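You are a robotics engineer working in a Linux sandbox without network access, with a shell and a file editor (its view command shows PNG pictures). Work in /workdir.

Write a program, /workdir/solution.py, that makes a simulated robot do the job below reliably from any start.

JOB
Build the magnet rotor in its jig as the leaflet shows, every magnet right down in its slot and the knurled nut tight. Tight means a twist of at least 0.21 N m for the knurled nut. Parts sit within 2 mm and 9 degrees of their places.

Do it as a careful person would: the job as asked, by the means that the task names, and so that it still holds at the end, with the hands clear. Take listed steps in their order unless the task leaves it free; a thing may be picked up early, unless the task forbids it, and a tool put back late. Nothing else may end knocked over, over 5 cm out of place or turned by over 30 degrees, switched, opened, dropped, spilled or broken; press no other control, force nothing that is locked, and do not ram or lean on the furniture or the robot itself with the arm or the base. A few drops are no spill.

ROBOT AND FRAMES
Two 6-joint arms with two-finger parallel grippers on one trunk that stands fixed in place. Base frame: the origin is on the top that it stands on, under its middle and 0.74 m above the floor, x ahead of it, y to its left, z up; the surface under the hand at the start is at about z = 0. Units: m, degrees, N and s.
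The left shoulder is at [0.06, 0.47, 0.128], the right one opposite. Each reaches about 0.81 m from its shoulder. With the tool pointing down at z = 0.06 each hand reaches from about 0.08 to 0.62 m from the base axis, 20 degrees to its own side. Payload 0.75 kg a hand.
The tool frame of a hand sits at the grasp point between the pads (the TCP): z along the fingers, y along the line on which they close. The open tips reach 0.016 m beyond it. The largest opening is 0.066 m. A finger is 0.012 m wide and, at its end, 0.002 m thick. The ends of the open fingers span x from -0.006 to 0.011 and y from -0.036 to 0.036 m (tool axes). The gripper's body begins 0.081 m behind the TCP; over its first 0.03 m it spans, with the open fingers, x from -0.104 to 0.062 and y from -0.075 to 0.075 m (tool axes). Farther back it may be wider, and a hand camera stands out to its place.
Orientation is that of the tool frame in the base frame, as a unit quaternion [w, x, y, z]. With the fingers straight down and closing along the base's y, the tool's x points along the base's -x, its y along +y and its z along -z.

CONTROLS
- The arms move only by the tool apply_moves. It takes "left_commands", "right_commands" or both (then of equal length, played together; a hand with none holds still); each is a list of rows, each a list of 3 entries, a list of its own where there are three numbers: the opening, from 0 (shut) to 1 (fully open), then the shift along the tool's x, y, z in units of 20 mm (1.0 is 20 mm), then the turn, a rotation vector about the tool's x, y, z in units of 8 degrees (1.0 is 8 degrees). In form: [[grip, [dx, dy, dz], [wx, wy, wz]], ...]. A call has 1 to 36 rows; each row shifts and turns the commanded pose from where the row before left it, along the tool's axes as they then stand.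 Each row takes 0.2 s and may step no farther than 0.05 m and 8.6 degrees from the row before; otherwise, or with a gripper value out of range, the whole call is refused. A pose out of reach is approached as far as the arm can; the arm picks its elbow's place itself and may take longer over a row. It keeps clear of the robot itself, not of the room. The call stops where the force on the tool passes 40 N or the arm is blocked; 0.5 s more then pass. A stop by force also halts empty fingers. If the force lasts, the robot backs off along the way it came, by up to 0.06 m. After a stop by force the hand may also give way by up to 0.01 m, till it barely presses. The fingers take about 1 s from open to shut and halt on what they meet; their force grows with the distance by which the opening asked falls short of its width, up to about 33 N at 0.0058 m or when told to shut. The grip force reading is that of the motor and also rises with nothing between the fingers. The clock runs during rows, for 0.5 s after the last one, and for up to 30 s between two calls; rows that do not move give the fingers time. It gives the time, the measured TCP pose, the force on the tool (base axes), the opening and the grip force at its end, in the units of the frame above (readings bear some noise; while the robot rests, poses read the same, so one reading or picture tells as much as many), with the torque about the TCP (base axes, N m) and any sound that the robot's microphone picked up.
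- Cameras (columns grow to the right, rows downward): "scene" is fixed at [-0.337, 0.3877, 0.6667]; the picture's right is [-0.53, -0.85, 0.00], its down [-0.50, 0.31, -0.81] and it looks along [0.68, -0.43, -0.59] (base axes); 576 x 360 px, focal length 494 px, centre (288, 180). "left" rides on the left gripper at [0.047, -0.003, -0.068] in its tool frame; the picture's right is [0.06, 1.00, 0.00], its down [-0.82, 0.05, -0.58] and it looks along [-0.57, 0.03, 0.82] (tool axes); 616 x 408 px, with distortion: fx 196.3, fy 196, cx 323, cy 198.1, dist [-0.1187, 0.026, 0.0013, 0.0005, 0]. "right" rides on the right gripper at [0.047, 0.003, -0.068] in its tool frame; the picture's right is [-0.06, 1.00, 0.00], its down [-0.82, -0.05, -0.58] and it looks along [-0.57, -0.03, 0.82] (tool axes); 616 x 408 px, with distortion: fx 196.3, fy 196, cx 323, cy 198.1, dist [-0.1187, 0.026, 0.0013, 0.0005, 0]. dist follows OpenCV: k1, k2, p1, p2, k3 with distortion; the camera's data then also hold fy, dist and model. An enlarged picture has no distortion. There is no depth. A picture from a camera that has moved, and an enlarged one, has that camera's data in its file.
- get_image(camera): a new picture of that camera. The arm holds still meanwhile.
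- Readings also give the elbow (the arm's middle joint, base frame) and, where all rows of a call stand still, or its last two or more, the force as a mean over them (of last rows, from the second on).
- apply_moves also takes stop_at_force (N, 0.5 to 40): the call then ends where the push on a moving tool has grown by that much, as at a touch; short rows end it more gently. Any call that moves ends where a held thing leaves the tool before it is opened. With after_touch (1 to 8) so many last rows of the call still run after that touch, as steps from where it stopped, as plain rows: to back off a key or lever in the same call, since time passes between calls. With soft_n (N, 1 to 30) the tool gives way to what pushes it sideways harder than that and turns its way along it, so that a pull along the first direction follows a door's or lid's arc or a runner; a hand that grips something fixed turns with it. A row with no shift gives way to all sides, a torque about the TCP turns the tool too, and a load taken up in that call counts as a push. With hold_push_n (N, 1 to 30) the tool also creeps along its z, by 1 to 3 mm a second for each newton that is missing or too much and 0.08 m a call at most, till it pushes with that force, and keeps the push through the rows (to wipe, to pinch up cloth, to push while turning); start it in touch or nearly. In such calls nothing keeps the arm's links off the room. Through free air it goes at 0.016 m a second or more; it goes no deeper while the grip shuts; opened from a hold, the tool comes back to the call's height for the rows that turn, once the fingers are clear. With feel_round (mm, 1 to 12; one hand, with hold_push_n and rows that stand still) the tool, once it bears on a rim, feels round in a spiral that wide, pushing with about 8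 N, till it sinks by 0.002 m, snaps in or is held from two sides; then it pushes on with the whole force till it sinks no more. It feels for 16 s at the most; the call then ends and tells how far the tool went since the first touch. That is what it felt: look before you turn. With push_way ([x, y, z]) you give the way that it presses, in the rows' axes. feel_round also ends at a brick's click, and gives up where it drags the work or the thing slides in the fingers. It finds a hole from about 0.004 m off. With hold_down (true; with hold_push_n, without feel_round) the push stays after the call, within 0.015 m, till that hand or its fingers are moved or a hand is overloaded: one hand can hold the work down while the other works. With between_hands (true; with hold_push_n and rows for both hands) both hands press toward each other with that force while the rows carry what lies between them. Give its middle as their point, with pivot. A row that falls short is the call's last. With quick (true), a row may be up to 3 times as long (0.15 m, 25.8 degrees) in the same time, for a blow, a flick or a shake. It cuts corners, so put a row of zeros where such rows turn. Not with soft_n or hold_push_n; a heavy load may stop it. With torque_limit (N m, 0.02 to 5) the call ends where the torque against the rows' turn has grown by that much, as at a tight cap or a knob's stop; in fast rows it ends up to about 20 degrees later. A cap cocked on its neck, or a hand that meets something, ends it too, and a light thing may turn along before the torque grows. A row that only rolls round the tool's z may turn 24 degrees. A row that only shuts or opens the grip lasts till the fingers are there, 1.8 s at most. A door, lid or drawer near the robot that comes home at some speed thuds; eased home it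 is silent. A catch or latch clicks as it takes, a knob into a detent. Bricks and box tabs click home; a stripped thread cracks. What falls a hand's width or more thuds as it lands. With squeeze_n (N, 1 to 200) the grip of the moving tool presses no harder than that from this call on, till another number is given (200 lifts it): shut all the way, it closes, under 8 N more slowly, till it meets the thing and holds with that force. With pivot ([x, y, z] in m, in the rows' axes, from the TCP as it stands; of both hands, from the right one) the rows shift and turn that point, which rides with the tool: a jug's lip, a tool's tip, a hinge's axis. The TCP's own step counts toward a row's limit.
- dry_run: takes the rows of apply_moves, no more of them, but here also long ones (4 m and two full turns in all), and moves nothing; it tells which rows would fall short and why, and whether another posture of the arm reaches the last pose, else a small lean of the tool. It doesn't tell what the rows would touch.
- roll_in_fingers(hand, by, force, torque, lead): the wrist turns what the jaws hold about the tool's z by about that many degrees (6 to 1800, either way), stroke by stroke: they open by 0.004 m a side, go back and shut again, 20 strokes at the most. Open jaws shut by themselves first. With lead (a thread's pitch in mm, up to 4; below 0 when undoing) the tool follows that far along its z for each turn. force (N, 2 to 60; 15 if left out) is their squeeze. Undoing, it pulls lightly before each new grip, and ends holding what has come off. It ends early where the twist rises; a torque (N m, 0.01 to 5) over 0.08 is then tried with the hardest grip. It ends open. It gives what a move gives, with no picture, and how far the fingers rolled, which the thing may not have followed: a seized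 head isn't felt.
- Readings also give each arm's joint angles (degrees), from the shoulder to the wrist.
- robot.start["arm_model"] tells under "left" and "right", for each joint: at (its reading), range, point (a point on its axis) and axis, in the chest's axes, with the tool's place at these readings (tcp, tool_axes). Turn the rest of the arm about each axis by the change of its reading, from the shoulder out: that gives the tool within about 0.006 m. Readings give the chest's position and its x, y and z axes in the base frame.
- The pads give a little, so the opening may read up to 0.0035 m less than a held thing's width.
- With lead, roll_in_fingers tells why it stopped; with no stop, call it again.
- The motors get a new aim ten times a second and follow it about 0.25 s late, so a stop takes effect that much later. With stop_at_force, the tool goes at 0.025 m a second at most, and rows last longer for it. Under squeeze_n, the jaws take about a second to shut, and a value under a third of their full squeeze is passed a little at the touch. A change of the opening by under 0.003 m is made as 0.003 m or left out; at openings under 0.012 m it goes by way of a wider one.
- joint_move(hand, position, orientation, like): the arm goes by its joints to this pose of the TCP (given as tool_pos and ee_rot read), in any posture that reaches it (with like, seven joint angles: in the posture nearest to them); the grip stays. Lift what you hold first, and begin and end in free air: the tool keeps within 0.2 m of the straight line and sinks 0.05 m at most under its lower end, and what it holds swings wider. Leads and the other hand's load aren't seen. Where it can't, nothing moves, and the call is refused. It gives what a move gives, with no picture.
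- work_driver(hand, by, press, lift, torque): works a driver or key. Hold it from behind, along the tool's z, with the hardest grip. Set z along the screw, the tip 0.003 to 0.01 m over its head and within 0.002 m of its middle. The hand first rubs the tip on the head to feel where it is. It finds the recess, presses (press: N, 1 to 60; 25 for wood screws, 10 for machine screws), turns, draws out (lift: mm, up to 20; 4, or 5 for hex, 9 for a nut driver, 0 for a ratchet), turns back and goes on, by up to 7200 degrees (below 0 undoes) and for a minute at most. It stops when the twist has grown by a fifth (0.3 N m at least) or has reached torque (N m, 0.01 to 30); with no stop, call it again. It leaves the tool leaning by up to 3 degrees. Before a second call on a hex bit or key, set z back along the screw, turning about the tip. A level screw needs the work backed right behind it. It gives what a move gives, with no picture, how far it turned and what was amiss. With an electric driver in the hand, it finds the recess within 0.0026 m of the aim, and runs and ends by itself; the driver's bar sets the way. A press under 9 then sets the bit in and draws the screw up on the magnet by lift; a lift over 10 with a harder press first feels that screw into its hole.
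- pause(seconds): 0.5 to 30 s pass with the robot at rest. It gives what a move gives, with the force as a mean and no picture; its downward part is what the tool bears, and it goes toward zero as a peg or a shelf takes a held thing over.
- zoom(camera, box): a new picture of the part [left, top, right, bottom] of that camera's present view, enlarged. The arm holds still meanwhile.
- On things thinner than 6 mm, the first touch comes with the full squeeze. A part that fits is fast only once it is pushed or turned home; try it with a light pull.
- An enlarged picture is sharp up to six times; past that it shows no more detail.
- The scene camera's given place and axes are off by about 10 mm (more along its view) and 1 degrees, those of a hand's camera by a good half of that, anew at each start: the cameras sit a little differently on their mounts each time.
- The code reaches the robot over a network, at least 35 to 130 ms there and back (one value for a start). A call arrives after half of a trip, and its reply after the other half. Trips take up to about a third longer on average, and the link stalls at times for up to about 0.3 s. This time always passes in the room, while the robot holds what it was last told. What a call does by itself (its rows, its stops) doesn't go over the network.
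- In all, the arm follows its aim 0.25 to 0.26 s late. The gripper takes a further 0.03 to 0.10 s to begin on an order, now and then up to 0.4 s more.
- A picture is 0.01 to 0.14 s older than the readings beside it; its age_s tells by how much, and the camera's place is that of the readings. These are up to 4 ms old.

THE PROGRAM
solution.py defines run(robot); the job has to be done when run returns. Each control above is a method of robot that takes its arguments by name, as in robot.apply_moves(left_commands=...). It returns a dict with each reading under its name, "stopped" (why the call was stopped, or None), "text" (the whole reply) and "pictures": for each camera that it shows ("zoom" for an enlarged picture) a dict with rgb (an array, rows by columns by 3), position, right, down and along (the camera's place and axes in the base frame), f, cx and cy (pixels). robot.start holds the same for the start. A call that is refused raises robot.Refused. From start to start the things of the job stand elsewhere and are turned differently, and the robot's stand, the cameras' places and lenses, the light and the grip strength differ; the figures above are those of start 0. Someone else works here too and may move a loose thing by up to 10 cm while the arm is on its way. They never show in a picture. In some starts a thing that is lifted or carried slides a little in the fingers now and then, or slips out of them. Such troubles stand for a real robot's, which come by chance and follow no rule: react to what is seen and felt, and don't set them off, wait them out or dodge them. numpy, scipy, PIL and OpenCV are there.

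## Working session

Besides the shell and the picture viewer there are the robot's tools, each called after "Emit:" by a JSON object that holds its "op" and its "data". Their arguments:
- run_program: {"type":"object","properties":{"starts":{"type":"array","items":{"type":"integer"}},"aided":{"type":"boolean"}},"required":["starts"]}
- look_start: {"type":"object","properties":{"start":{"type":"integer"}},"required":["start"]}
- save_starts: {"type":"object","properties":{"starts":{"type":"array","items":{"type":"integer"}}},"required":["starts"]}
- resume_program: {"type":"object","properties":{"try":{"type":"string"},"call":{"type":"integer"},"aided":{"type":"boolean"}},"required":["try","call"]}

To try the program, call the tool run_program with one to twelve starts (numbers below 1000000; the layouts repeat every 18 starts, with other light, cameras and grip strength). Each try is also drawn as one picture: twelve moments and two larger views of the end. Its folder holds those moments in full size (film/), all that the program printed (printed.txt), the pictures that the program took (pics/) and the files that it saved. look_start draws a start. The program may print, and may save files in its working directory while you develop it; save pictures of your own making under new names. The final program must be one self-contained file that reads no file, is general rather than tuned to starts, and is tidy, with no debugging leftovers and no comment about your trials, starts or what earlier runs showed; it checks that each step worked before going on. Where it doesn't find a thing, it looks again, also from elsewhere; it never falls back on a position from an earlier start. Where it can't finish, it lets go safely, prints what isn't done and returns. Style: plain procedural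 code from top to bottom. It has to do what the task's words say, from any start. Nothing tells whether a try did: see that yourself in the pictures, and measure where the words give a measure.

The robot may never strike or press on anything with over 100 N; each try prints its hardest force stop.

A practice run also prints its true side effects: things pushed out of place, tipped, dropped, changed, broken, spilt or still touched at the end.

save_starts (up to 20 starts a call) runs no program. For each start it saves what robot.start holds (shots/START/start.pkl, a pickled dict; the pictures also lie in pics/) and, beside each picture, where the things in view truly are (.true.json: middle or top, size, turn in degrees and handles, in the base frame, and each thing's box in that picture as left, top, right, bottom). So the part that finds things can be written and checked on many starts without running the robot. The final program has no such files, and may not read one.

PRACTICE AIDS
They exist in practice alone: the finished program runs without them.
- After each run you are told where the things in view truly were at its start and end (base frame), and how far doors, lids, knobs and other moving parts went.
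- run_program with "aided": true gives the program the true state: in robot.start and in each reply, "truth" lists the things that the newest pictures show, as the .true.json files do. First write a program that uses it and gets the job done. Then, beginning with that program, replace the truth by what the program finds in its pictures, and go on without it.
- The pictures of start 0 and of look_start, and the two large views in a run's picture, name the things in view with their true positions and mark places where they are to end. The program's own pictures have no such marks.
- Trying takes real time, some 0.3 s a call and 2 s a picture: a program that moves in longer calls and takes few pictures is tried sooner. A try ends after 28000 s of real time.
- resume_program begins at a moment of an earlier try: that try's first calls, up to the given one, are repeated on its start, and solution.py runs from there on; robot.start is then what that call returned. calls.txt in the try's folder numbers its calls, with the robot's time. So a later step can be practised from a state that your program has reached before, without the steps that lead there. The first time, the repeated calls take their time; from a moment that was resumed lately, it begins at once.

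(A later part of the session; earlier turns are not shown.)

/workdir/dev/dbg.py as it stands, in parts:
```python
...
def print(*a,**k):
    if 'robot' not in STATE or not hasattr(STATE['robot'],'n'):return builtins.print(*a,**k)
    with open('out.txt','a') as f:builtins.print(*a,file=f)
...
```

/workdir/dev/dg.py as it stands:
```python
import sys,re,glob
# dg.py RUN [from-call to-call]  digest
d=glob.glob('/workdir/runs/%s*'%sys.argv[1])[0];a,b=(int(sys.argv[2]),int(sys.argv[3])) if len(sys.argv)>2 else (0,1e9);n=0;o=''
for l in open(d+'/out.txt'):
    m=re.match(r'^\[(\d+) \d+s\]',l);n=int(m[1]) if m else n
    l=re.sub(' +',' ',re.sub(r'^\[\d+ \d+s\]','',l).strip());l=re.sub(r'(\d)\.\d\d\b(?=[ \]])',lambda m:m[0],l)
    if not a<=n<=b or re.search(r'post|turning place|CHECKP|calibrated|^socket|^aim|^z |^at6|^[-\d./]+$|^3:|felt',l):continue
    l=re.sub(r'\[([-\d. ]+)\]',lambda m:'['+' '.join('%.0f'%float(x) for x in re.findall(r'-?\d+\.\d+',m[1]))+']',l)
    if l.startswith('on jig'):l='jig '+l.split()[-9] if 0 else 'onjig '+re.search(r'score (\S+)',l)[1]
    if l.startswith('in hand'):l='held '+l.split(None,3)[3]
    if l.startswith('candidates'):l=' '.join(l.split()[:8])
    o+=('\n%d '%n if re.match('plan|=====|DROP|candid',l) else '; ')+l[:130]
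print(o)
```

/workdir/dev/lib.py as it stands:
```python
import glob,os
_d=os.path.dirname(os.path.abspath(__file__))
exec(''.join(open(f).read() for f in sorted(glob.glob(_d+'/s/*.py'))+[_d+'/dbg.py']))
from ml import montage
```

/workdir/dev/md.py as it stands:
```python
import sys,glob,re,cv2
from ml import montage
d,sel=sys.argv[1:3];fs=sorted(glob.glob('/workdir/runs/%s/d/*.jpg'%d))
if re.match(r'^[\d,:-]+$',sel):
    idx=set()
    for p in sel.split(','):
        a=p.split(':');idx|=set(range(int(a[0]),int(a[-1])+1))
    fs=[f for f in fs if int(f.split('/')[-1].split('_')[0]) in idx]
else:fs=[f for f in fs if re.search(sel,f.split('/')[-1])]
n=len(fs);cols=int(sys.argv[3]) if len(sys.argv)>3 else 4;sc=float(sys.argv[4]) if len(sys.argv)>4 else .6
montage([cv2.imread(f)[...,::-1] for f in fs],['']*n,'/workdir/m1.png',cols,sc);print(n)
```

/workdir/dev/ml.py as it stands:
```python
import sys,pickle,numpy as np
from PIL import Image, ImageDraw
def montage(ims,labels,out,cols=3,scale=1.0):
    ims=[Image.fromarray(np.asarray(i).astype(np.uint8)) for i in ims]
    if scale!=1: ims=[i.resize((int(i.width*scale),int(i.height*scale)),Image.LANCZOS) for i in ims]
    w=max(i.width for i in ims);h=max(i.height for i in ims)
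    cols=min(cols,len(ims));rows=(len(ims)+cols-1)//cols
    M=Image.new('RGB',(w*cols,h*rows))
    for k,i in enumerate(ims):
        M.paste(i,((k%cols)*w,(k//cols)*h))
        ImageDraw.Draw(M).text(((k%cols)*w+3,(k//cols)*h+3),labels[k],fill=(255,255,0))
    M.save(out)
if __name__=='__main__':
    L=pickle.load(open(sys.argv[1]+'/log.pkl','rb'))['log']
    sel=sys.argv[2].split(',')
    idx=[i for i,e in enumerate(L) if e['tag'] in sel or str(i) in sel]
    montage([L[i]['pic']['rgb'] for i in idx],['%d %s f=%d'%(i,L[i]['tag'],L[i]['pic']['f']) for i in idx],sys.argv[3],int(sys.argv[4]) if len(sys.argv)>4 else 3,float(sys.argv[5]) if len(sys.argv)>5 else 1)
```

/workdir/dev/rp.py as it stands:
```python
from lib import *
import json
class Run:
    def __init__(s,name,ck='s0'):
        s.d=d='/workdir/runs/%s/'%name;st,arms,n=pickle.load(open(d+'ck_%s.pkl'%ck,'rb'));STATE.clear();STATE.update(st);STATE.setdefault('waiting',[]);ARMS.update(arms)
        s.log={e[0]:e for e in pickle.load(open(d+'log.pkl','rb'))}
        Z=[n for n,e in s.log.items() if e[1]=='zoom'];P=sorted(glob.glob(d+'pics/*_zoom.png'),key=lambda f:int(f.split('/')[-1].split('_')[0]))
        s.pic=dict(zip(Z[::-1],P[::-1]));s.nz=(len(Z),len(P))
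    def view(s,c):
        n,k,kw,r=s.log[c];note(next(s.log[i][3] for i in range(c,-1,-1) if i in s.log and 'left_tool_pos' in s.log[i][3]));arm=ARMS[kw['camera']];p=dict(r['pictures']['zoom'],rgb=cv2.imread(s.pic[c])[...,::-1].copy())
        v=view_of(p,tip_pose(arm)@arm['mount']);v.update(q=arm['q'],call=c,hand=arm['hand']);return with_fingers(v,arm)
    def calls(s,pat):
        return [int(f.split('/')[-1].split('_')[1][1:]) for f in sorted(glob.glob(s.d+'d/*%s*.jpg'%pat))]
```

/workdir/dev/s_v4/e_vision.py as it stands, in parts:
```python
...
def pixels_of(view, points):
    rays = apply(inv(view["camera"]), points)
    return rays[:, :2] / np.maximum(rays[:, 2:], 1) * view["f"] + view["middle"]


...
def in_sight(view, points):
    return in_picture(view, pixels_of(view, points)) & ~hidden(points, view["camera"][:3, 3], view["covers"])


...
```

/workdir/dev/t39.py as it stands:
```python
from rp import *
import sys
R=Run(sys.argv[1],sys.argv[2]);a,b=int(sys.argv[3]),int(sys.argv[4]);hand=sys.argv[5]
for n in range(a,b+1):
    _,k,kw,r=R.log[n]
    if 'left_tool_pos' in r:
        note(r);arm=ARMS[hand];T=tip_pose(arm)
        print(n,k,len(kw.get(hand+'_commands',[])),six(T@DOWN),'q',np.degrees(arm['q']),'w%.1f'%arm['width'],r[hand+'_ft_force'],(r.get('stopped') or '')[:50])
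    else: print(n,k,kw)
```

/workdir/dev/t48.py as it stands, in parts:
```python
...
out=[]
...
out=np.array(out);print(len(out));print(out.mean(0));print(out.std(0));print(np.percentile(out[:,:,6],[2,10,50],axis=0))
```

```bash
cd /workdir/dev; cat > st4.py <<'E'
import glob,re,sys,numpy as np,collections
D=collections.defaultdict(list)
for f in sorted(glob.glob('/workdir/runs/05[2-9]*/out.txt')+glob.glob('/workdir/runs/06*/out.txt')):
    t=open(f).read()
    for m in re.finditer(r'confirm ([a-z ]+) \[(.*?)\] tilt (\d+) score (\S+) share (\S+)\n[^\n]*?\] (?:plan|turning)(.*?)(?=confirm|=====|\Z)',t,re.S):
        ok='shut' in m[6] and 'missed' not in m[6]
        D[m[1],ok].append((float(m[5]),float(m[4]),int(m[3]),f.split('/')[-2][:3]+f.split('/')[-2][-3:]))
for k,v in sorted(D.items()):
    v.sort();print(k,len(v),'share med %.2f'%np.median([x[0] for x in v]),'score min %.2f'%min(x[1] for x in v),' '.join('%.2f/%.2f/t%d'%x[:3] for x in v[:9]))
E
python st4.py; python md.py 060_start297 '_c822_nut|_c82[4-9]_nut|_c83._nut' 4 0.6
```

```text
('core', False) 11 share med 0.33 score min 0.29 0.15/0.45/t74 0.19/0.29/t94 0.27/0.46/t105 0.28/0.37/t107 0.31/0.68/t73 0.33/0.67/t73 0.45/0.48/t94 0.48/0.49/t97 0.49/0.48/t97
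('core', True) 44 share med 0.89 score min 0.78 0.66/1.00/t0 0.69/0.86/t0 0.69/0.95/t0 0.72/0.92/t0 0.73/0.92/t0 0.73/0.97/t0 0.74/0.79/t89 0.74/0.86/t0 0.74/0.97/t0
('narrow magnet', False) 1 share med 0.82 score min 1.16 0.82/1.16/t91
('narrow magnet', True) 12 share med 0.83 score min 0.95 0.70/1.21/t90 0.76/1.21/t90 0.79/1.23/t90 0.81/1.08/t94 0.82/0.95/t37 0.83/1.13/t89 0.84/1.24/t0 0.88/1.20/t92 0.89/1.14/t0
('nut', False) 25 share med 0.41 score min 0.81 0.30/1.07/t0 0.31/0.99/t0 0.32/1.08/t0 0.33/1.00/t0 0.33/1.07/t0 0.34/1.00/t0 0.34/1.02/t0 0.34/1.02/t2 0.34/1.07/t0
('nut', True) 43 share med 0.63 score min 0.79 0.51/1.11/t3 0.51/1.15/t180 0.52/1.11/t3 0.55/0.82/t90 0.55/0.97/t5 0.55/1.10/t2 0.56/1.08/t180 0.56/1.11/t0 0.57/0.94/t88
('plate', False) 1 share med 0.85 score min 1.22 0.85/1.22/t0
('plate', True) 74 share med 0.86 score min 1.10 0.58/1.13/t7 0.61/1.26/t0 0.62/1.23/t0 0.63/1.24/t0 0.65/1.23/t8 0.66/1.27/t0 0.71/1.26/t0 0.75/1.27/t0 0.76/1.21/t0
('shaft', False) 12 share med 0.66 score min 0.65 0.54/0.73/t97 0.56/0.65/t98 0.60/0.77/t95 0.62/0.69/t94 0.66/0.70/t97 0.66/0.73/t96 0.66/0.76/t96 0.70/0.74/t96 0.75/0.76/t96
('shaft', True) 87 share med 0.78 score min 0.29 0.27/0.29/t73 0.51/0.89/t0 0.52/0.71/t96 0.56/0.62/t96 0.56/0.73/t96 0.56/0.81/t0 0.56/0.90/t0 0.59/0.69/t97 0.60/0.68/t96
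('tray', True) 35 share med 0.95 score min 0.33 0.40/0.33/t0 0.71/1.01/t0 0.82/1.14/t0 0.86/1.02/t0 0.86/1.10/t0 0.88/1.11/t0 0.88/1.14/t0 0.89/1.12/t0 0.91/1.11/t0
('wide magnet', False) 12 share med 0.86 score min 0.84 0.59/0.86/t53 0.64/0.87/t62 0.66/0.89/t64 0.67/0.84/t105 0.71/1.13/t90 0.85/1.24/t91 0.88/1.16/t90 0.89/1.19/t90 0.90/1.29/t91
('wide magnet', True) 17 share med 0.93 score min 1.08 0.34/1.08/t0 0.63/1.13/t0 0.72/1.20/t20 0.86/1.18/t90 0.86/1.23/t91 0.87/1.13/t90 0.88/1.18/t0 0.92/1.16/t90 0.93/1.26/t0
4
```

View /workdir/m1.png

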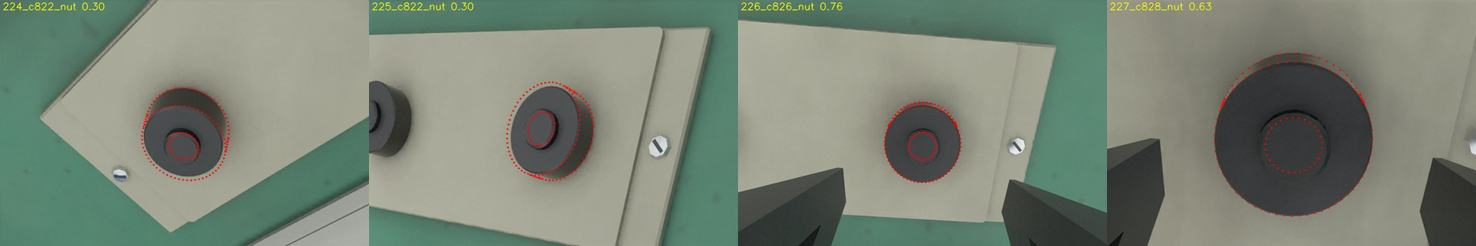

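```bash
cd /workdir/dev; python dg.py 060_start296 330 500 | cut -c1-600; python dg.py 060_start305 520 740 | cut -c1-900;  python dg.py 060_start299 280 400 | cut -c1-700; grep -A3 -B3 "call 314" /workdir/runs/060_start299/out.txt | cut -c1-250
```

```text
366 candidates wide magnet 0.78(549,-141,33 t30) 0.77(349,224,19 t60) 0.71(545,94,22; confirm wide magnet [529 -149 11] tilt 60 score 0.86 share 0.57; confirm wide magnet [531 -136 10] tilt 104 score 0.84 share 0.53; confirm wide magnet [348 224 20] tilt 62 score 0.71 share 0.28; confirm wide magnet [529 92 31] tilt 41 score 0.75 share 0.48; confirm wide magnet [512 70 30] tilt 70 score 0.82 share 0.60
424 candidates wide magnet 0.99(329,678,13 t30) 0.97(376,675,18 t30) 0.95(410,677,13; confirm wide magnet [317 698 9] tilt 105 score 0.60 share 0.25; confirm wide magnet [318 699 7] tilt 90 score 0.67 share 0.46; confirm wide magnet [389 673 13] tilt 34 score 0.57 share 0.39; confirm wide magnet [410 678 7] tilt 69 score 0.61 share 0.37; confirm wide magnet [290 673 14] tilt 41 score 0.56 share 0.34
480 candidates wide magnet 0.76(349,223,10 t30) 0.75(553,-136,31 t30) 0.75(532,-180,34; confirm wide magnet [351 222 15] tilt 63 score 0.71 share 0.25; confirm wide magnet [533 -145 6] tilt 67 score 0.86 share 0.59; confirm wide magnet [525 -136 15] tilt 105 score 0.84 share 0.67; Traceback (most recent call last):; File "solution.py", line 1825, in run; step(*arguments);checkpoint('s%d'%i); ~~~~^^^^^^^^^^^^; File "solution.py", line 1644, in fill_slots; fill_slot(shape, rz(yaw) @ at(radius) @ rz(90), STATE["waiting"].pop(0)); ~~~~~~~~~^^^^^^^^^^^^^^^^^^^^^^^^^^^^^^^^^^^^^^^^^^^^^^^^^^^^^^^^^^

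520 candidates narrow magnet 0.83(277,-234,26 t30) 0.79(434,-153,36 t30) 0.79(465,-194,33; confirm narrow magnet [276 -242 20] tilt 0 score 0.95 share 0.56; confirm narrow magnet [450 -144 12] tilt 73 score 0.79 share 0.48; confirm narrow magnet [449 -139 17] tilt 56 score 0.81 share 0.61
570 candidates narrow magnet 0.87(465,-136,34 t30) 0.86(471,-128,10 t30) 0.82(487,-137,33; confirm narrow magnet [452 -140 13] tilt 60 score 0.75 share 0.40; confirm narrow magnet [447 -138 20] tilt 71 score 0.76 share 0.48; confirm narrow magnet [455 -122 16] tilt 68 score 0.72 share 0.61; confirm narrow magnet [448 -138 19] tilt 55 score 0.81 share 0.62; confirm narrow magnet [467 -130 31] tilt 26 score 0.67 share 0.54; confirm narrow magnet [446 -131 24] tilt 61 score 0.82 share 0.49
630 candidates narrow magnet 0.80(340,673,12 t30) 0.78(144,677,14 t30) 0.77(214,667,36; confirm narrow magnet [325 680 -0] tilt 85 score 0.60 share 0.38; confirm narrow magnet [332 685 -1] tilt 90 score 0.58 share 0.74; confirm narrow magnet [133 689 -3] tilt 90 score 0.76 share 0.54; confirm narrow magnet [121 684 2] tilt 89 score 0.63 share 0.72; confirm narrow magnet [233 687 3] tilt 90 score 0.68 share 0.59; confirm narrow magnet [212 684 2] tilt 91 score 0.58 share 0.65; confirm narrow magnet [348 219 18] tilt 37 score 0.81 share 0.53
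695 candidates narrow magnet 0.89(264,671,16 t90) 0.86(259,665,27 t90) 0.86(118,680,4; confirm narrow magnet [246 681 3] tilt 90 score 0.60 share 0.69; confirm narrow magnet [265 683 2] tilt 90 score 0.65 share 0.57; confirm narrow magnet [251 685 -1] tilt 94 score 0.81 share 0.51; confirm narrow magnet [267 683 1] tilt 90 score 0.64 share 0.73; confirm narrow magnet [103 685 -1] tilt 92 score 0.62 share 0.33; confirm narrow magnet [103 685 5] tilt 90 score 0.61 share 0.76; confirm narrow magnet [467 -133 28] tilt 30 score 0.69 share 0.46; confirm narrow magnet [449 -131 19] tilt 54 score 0.84 share 0.56; confirm narrow magnet [454 -132 12] tilt 57 score 0.78 share 0.56; Traceback (most recent call last):; File "solution.py", line 1825, in run; step(*arguments);checkpoint('s%d'%i); ~~~~^^^^^^^^^^^^; File "solution.py", line 1644, in fill_slots; fill_slot(shape, rz(yaw) @ at(radius) @ rz(
; held magnet 0.98 [-0 -1 -0 0 -0 -1]; [call 295 apply_moves stopped: stopped in row 10 (right hand): it sank and bears again, or is held from two sides; the commanded p; peck ok; slot 0.59 0 0
302 plan wide magnet right True cost 11.9 w 18.9 [0 -25 0 343 -151 25] [0 -25 1 299 52 61]; shut [0 0 1] w 18.0; [call 314 apply_moves stopped: stopped in row 6 (right hand): the held thing left the tool; the commanded pose is now the measured; Trying again: the part left the fingers; slot 0.04 0 0; confirm wide magnet [343 -151 22] tilt 0 score 0.97 share 0.28
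339 candidates wide magnet 0.89(342,-150,22 t0) 0.73(512,0,28 t60) 0.73(160,-462,10; confirm wide magnet [344 -151 22] tilt 0 score 1.08 share 0.34
343 plan wide magnet right True cost 9.6 w 18.9 [0 -25 0 346 -151 28] [0 -25 1 299 52 61]; shut [0 0 -0] w 18.0
357 DROP wide magnet 0.3 [328 -93 132]; Trying again: the part left the fingers (test); slot 0.04 0 0; confirm wide magnet [340 -113 18] tilt 47 score 0.59 share 0.49; confirm wide magnet [339 -111 21] tilt 40 score 0.66 share 0.50
387 candidates wide magnet 0.99(290,-88,11 t90) 0.81(505,-8,35 t60) 0.77(562,-179,22; confirm wide magnet [291 -88 15] tilt 90 score 1.19 share 0.89
391 plan wide magnet right True cost 22.6 w 18.9 [-51 12 138 285 -84 13] [0 -50 1 300 52 62]; Trying again: the fingers didn't get round the wide magnet
[302 573s] plan wide magnet right True cost 11.9 w 18.9 [  0.10 -25.00   0.47 342.84 -151.14  25.28] [  0.12 -25.00   0.54 298.56  51.74  60.78]
     at6 1.3
[313 590s] shut [  0.34   0.04   0.64] w 18.0
  [call 314 apply_moves stopped: stopped in row 6 (right hand): the held thing left the tool; the commanded pose is now the measured one]
Trying again: the part left the fingers
     socket 0.98 -1.1,0.3,-0.8,1.3 socket 0.95 -1.1,0.1,0.1,1.4
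[324 611s] slot 0.04 0 0
```

```bash
cd /workdir/dev; python dg.py 060_start296 300 329 | cut -c1-900; python dg.py 060_start305 470 519 | cut -c1-900; python - <<'E'
from rp import *
from ml import montage
ims=[]
for run,ck,P,a in (('060_start296','m14_0',[319,-20,13],315),('060_start305','m22_0',[307,-36,7],480)):
    R=Run(run,ck);c=[]
    for n,e in R.log.items():
        if n>a and e[1]=='zoom':
            v=R.view(n);p=np.array([P],float)
            if in_sight(v,p)[0]:c.append((v['f']/norm(v['camera'][:3,3]-P),n,v))
    for s,n,v in sorted(c,key=lambda x:-x[0])[:4]:
        u=pixels_of(v,np.array([P],float))[0];k=6/s
        im=cv2.warpAffine(v['rgb'],np.array([[k,0,200-k*u[0]],[0,k,170-k*u[1]]]),(400,340));cv2.putText(im,'%s %d %.1f'%(run[-3:],n,s),(4,16),0,.6,(255,255,0));ims.append(im)
montage(ims,['']*len(ims),'/workdir/m1.png',4,1)
E
```

```text
; slot 0.05 0 0; confirm wide magnet [320 -17 14] tilt 72 score 1.11 share 0.96; confirm wide magnet [320 -18 13] tilt 71 score 0.88 share 0.72
323 candidates wide magnet 0.80(568,-152,25 t30) 0.78(514,71,23 t60) 0.76(523,-104,33; confirm wide magnet [514 70 26] tilt 45 score 0.96 share 0.46
; peck ok; slot 0.63 0 0
477 plan narrow magnet right True cost 11.2 w 4.8 [20 -20 88 276 -154 25] [19 -20 88 302 50 61]; shut [-1 0 -0] w 3.7
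493 DROP narrow magnet 3 [305 50 108]; Trying again: the part left the fingers (test); slot 0.04 0 0; confirm narrow magnet [273 40 80] tilt 0 score 0.60 share 0.58
```

View /workdir/m1.png

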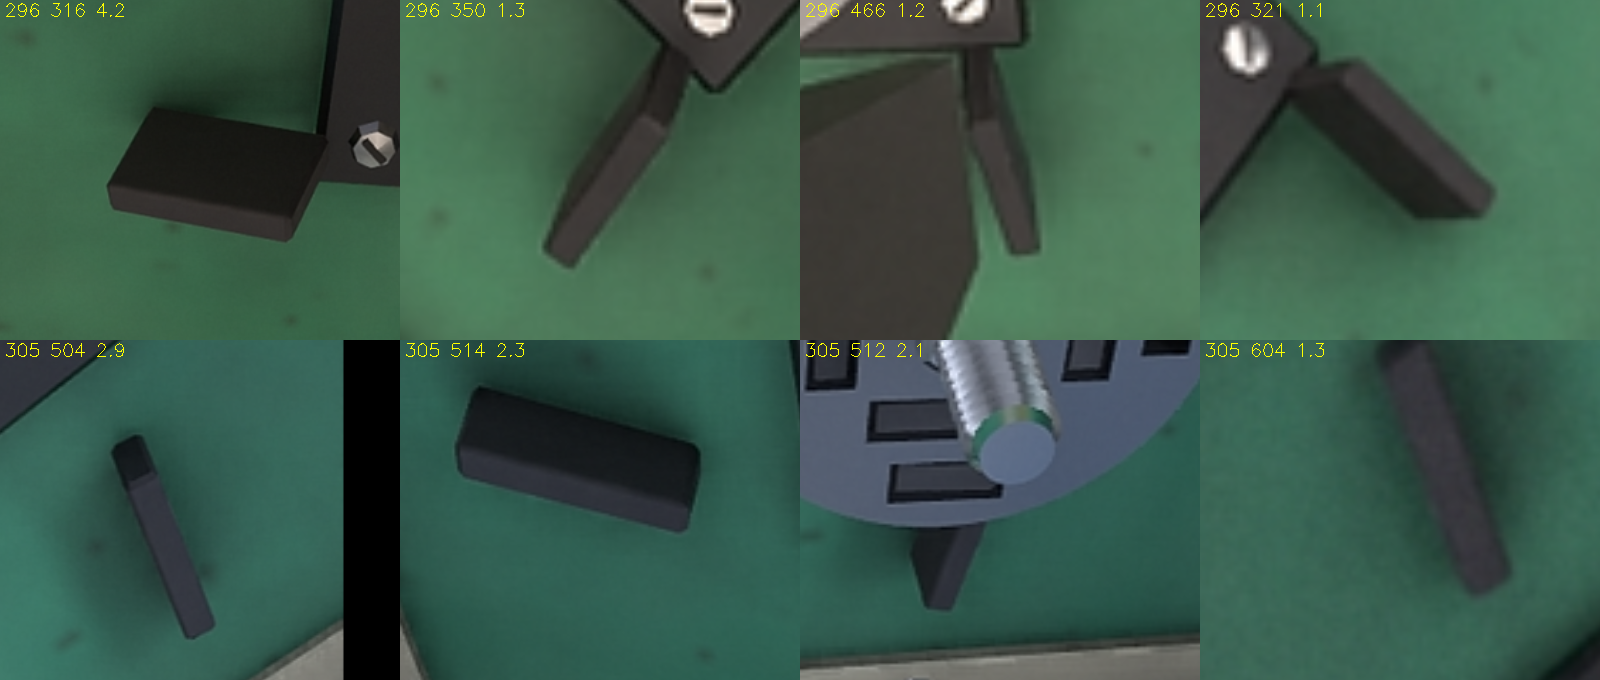

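```bash
cd /workdir/dev; python dg.py 060_start302 290 480 | cut -c1-420; python dg.py 060_start290 290 1000 | cut -c1-520
```

```text
; peck ok; slot 0.51 0 0
303 plan wide magnet right True cost 11.6 w 18.9 [0 -25 -0 346 -152 25] [-0 -25 -0 303 49 61]; shut [1 -0 1] w 17.8
318 DROP wide magnet 0.3 [331 -92 135]; Trying again: the part left the fingers (test); slot 0.05 0 0; confirm wide magnet [351 -89 15] tilt 90 score 1.24 share 0.93; confirm wide magnet [350 -89 16] tilt 91 score 1.29 share 0.90
341 plan wide magnet right True cost 16.8 w 18.9 [-59 -3 166 343 -88 14] [-0 -50 -0 304 49 62]; Trying again: the fingers didn't get round the wide magnet; slot 0.05 0 0; confirm wide magnet [350 -89 16] tilt 90 score 1.25 share 0.93
373 plan wide magnet right True cost 27.3 w 18.9 [-60 -3 166 343 -88 13] [-0 -50 -0 304 49 62]; Trying again: the fingers didn't get round the wide magnet; slot 0.05 0 0; confirm wide magnet [350 -89 17] tilt 91 score 1.24 share 0.85
405 plan wide magnet right True cost 35.8 w 18.9 [1 -54 -3 343 -89 16] [-54 0 172 303 49 61]; Trying again: the fingers didn't get round the wide magnet; slot 0.04 0 0; confirm wide magnet [349 -89 18] tilt 91 score 1.25 share 0.97
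437 plan wide magnet right True cost 35.9 w 18.9 [-60 -2 166 342 -88 15] [-0 -50 -0 304 49 62]; Trying again: the fingers didn't get round the wide magnet; slot 0.06 0 0; confirm wide magnet [350 -89 16] tilt 90 score 1.26 share 0.97
469 plan wide magnet right False cost 28.2 w 18.9 [-8 -5 177 359 -89 13] [-1 5 30 82 -85 -1]; shut [0 -1 -2] w 17.8
; shut [-1 1 1] w 18.0
298 DROP wide magnet 0.8 [261 62 136]; Trying again: the part left the fingers (test); slot 0.04 0 0; confirm wide magnet [240 119 89] tilt 43 score 0.65 share 0.55; confirm wide magnet [246 95 83] tilt 19 score 0.74 share 0.59
328 candidates wide magnet 0.79(425,97,35 t60) 0.76(466,-36,34 t30) 0.76(442,97,25; confirm wide magnet [418 103 15] tilt 62 score 0.72 share 0.70; confirm wide magnet [452 -60 8] tilt 77 score 0.71 share 0.63; confirm wide magnet [456 -84 8] tilt 60 score 0.79 share 0.47
378 candidates wide magnet 0.78(444,-68,19 t60) 0.77(442,-60,24 t30) 0.76(440,-78,28; confirm wide magnet [441 -79 26] tilt 54 score 0.80 share 0.46; confirm wide magnet [444 -79 24] tilt 59 score 0.80 share 0.48; confirm wide magnet [446 -80 22] tilt 56 score 0.76 share 0.48; confirm wide magnet [441 -79 27] tilt 57 score 0.76 share 0.46
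430 candidates wide magnet 0.83(465,-74,34 t30) 0.81(300,267,9 t60) 0.70(437,137,13; confirm wide magnet [446 -83 25] tilt 50 score 0.81 share 0.48; confirm wide magnet [446 -61 23] tilt 60 score 0.79 share 0.50; confirm wide magnet [301 268 20] tilt 59 score 0.66 share 0.38; confirm wide magnet [430 139 28] tilt 63 score 0.89 share 0.60; confirm wide magnet [430 139 26] tilt 52 score 1.15 share 0.92
452 plan wide magnet left True cost 24.7 w 18.9 [-20 41 134 428 144 29] [0 -20 0 249 99 61]; Trying again: the wide magnet isn't where it was; slot 0.07 0 0; confirm wide magnet [432 140 27] tilt 58 score 0.95 share 0.54
482 candidates wide magnet 0.77(439,104,36 t30) 0.76(448,102,25 t30) 0.75(448,102,24; confirm wide magnet [437 121 14] tilt 97 score 0.81 share 0.65; confirm wide magnet [429 139 31] tilt 53 score 1.15 share 0.90; confirm wide magnet [434 125 19] tilt 101 score 1.02 share 0.86; confirm wide magnet [435 141 25] tilt 64 score 0.93 share 0.53
534 candidates wide magnet 0.74(475,-64,27 t30) 0.74(300,266,13 t60) 0.73(293,106,6; confirm wide magnet [466 -70 40] tilt 23 score 0.74 share 0.36; confirm wide magnet [302 266 14] tilt 107 score 0.69 share 0.33; confirm wide magnet [292 105 2] tilt 90 score 1.13 share 0.87
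548 plan wide magnet left False cost 35.3 w 18.9 [-0 16 -17 300 103 3] [-4 15 30 157 -76 2]; shut [0 -1 -1] w 17.8; held magnet 0.95 [-0 -2 -0 -0 0 2]; confirm wide magnet [153 -81 3] tilt 91 score 1.12 share 0.94
578 plan wide magnet right True cost 9.6 w 18.9 [53 14 -142 147 -84 4] [0 -50 0 247 99 62]; shut [1 -1 -3] w 18.0; held magnet 0.70 [0 -1 0 -0 0 -1]; [call 617 apply_moves stopped: stopped in row 10 (right hand): it sank and bears again, or is held from two sides; the commanded p; peck BLOCKED; held magnet 0.63 [-0 -5 -0 0 0 -6]; [call 639 apply_moves stopped: stopped in row 10 (right hand): it sank and bears again, or is held from two sides; the commanded p; peck BLOCKED; held magnet 0.36 [0 -16 -0 -8 -0 8]; Tryin
674 plan wide magnet right True cost 10.9 w 18.9 [53 11 -148 136 -91 4] [0 -50 0 247 99 62]; Trying again: the fingers didn't get round the wide magnet; slot 0.04 0 0; confirm wide magnet [143 -88 3] tilt 90 score 1.16 share 0.88
707 plan wide magnet right True cost 20.7 w 18.9 [54 13 -148 136 -91 4] [0 -50 0 247 99 62]; Trying again: the fingers didn't get round the wide magnet; slot 0.05 0 0; confirm wide magnet [143 -88 3] tilt 90 score 1.16 share 0.92
741 plan wide magnet right True cost 30.8 w 18.9 [54 12 -148 137 -91 4] [0 -50 0 247 99 62]; shut [1 -2 -3] w 18.0; held magnet 0.75 [-0 -4 0 1 0 -3]; [call 775 apply_moves stopped: stopped in row 10 (right hand): it sank and bears again, or is held from two sides; the commanded p; peck ok; slot 0.53 0 0
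782 plan wide magnet right True cost 11.2 w 18.9 [0 -25 0 295 -148 25] [20 -20 89 234 114 61]; shut [1 0 0] w 17.9; held magnet 0.97 [-0 -1 -0 0 0 -2]; peck ok; slot 0.53 0 0
815 plan wide magnet right True cost 25.2 w 18.9 [0 -50 0 296 -192 26] [0 -50 0 223 99 62]; shut [0 1 -1] w 18.0; held magnet 0.58 [0 4 -0 -1 0 3]; [call 838 apply_moves stopped: stopped in row 10 (right hand): it sank and bears again, or is held from two sides; the commanded p; peck BLOCKED; held magnet 0.73 [-0 -2 1 1 -0 -4]; [call 860 apply_moves stopped: stopped in row 10 (right hand): it sank and bears again, or is held from two sides; the commanded p; [call 861 apply_moves stopped: stopped in row 10 (right ha
868 ===== the narrow magnets cpu 283
868 plan narrow magnet right True cost 11.2 w 12.9 [-39 -0 -176 232 -60 25] [20 -20 89 234 78 61]; shut [2 0 2] w 11.9; held magnet 0.98 [-0 0 -0 1 0 -1]; peck BLOCKED; held magnet 0.94 [-0 1 -0 -0 0 0]; peck BLOCKED; held magnet 0.99 [-0 13 -0 1 -0 -2]; peck ok; slot 0.49 0 0
939 plan narrow magnet right True cost 11.2 w 4.8 [20 -20 89 234 -103 25] [20 -20 89 257 100 61]; shut [-0 -0 -0] w 3.8
955 DROP narrow magnet 1 [258 102 139]; Trying again: the part left the fingers (test); slot 0.05 0 0; confirm narrow magnet [252 95 74] tilt 57 score 0.69 share 0.54; confirm narrow magnet [251 101 74] tilt 49 score 0.76 share 0.53
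985 candidates narrow magnet 0.85(353,-32,9 t60) 0.79(459,-110,27 t30) 0.71(96,-345,16; confirm narrow magnet [354 -36 7] tilt 92 score 1.20 share 0.88
990 plan narrow magnet left False cost 18.5 w 4.8 [-17 -29 -50 349 -30 4] [-39 -10 -146 96 -76 4]
```

```bash
cd /workdir/dev; python dg.py 060_start291 780 1000 | cut -c1-520; python md.py 060_start291 '_c8(1[0-9]|2[0-9]|3[0-9])_nut\.' 4 0.6;  python t39.py 060_start291 s6 826 834 left
```

```text
; shut [0 -0 0] w 28.5
793 DROP nut 0.7 [252 127 134]; Trying again: the part left the fingers (test); onjig 0.10; confirm nut [237 121 21] tilt 89 score 0.53 share 0.48; confirm nut [236 119 22] tilt 89 score 0.51 share 0.54
816 candidates nut 0.87(325,355,17 t129) 0.87(326,358,14 t129) 0.84(317,252,34 t90); confirm nut [337 357 10] tilt 0 score 1.00 share 0.34
820 plan nut left True cost 26.0 w 29.6 [26 7 -148 338 357 8] [-26 7 149 270 99 91]; [call 832 apply_moves stopped: stopped in row 4 (left hand): the force on the tool passed its limit at 40 N (the readings are from; Trying again: the fingers didn't get round the nut; onjig 0.05; confirm nut [337 357 10] tilt 0 score 1.02 share 0.34
847 plan nut left True cost 26.5 w 29.6 [7 -24 30 338 358 8] [10 -24 45 270 100 91]; Trying again: the fingers didn't get round the nut; onjig 0.11; confirm nut [337 357 10] tilt 4 score 1.05 share 0.42
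874 plan nut left True cost 25.5 w 29.6 [10 2 -177 337 357 8] [-13 3 150 270 99 91]; [call 887 apply_moves stopped: stopped in row 4 (left hand): the force on the tool passed its limit at 46 N (the readings are from; Trying again: the fingers didn't get round the nut; onjig 0.05; confirm nut [338 357 10] tilt 0 score 1.00 share 0.33
902 plan nut left True cost 27.1 w 29.6 [26 15 -118 338 358 8] [-33 9 148 270 99 91]; [call 915 apply_moves stopped: stopped in row 3 (left hand): the force on the tool passed its limit at 48 N (the readings are from; Trying again: the fingers didn't get round the nut; onjig 0.06; confirm nut [338 358 10] tilt 0 score 0.99 share 0.31
929 plan nut left True cost 24.9 w 29.6 [0 -15 -0 338 358 8] [-12 -12 -89 269 99 91]; Trying again: the fingers didn't get round the nut; onjig 0.08; confirm nut [336 358 10] tilt 5 score 1.06 share 0.34; Traceback (most recent call last):; File "solution.py", line 1825, in run; step(*arguments);checkpoint('s%d'%i); ~~~~^^^^^^^^^^^^; File "solution.py", line 1570, in stack; raise Unfinished("the " + shape["name"] + " isn't in its place"); <run_path>.Unfinished: the nut isn't in its place; 
6
826 zoom {'camera': 'left', 'box': [264, 81, 388, 203]}
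827 apply_moves 5 [ 25.92   6.97 -148.47 329.50 354.21  22.36] q [ 36.56  -3.98 138.14 -27.74  37.61 -95.13] w43.5 [0.3, -0.8, 5.7] 
828 zoom {'camera': 'left', 'box': [290, 116, 368, 193]}
829 apply_moves 1 [ 25.85   7.05 -148.48 329.56 355.21  21.97] q [ 36.37  -3.97 138.22 -27.73  37.54 -95.31] w39.5 [-1.5, -0.4, 2.8] 
830 apply_moves 3 [ 25.48   7.27 -148.10 331.00 355.77  16.37] q [ 36.03  -2.74 138.18 -28.11  36.69 -94.59] w39.5 [-4.1, 2.8, 2.4] 
831 apply_moves 4 [ 26.11   6.65 -147.92 334.98 356.64   9.72] q [ 35.42  -1.49 138.58 -29.62  34.50 -93.29] w39.5 [-4.2, -1.9, 14.3] 
832 apply_moves 4 [ 26.52   6.41 -147.19 335.56 356.52   9.99] q [ 35.55  -1.51 138.65 -30.15  34.37 -92.03] w40.3 [-5.3, -1.8, 11.2] stopped in row 4 (left hand): the force on the too
833 apply_moves 6 [ 25.89   7.07 -148.23 323.21 349.93  45.47] q [ 38.25  -7.83 136.63 -25.31  43.07 -96.77] w39.5 [1.1, 0.3, -5.8] 
834 apply_moves 1 [ 25.99   6.98 -148.33 323.25 349.22  46.14] q [ 38.37  -7.90 136.56 -25.32  43.14 -96.79] w51.5 [3.2, -1.0, -4.4] 
```

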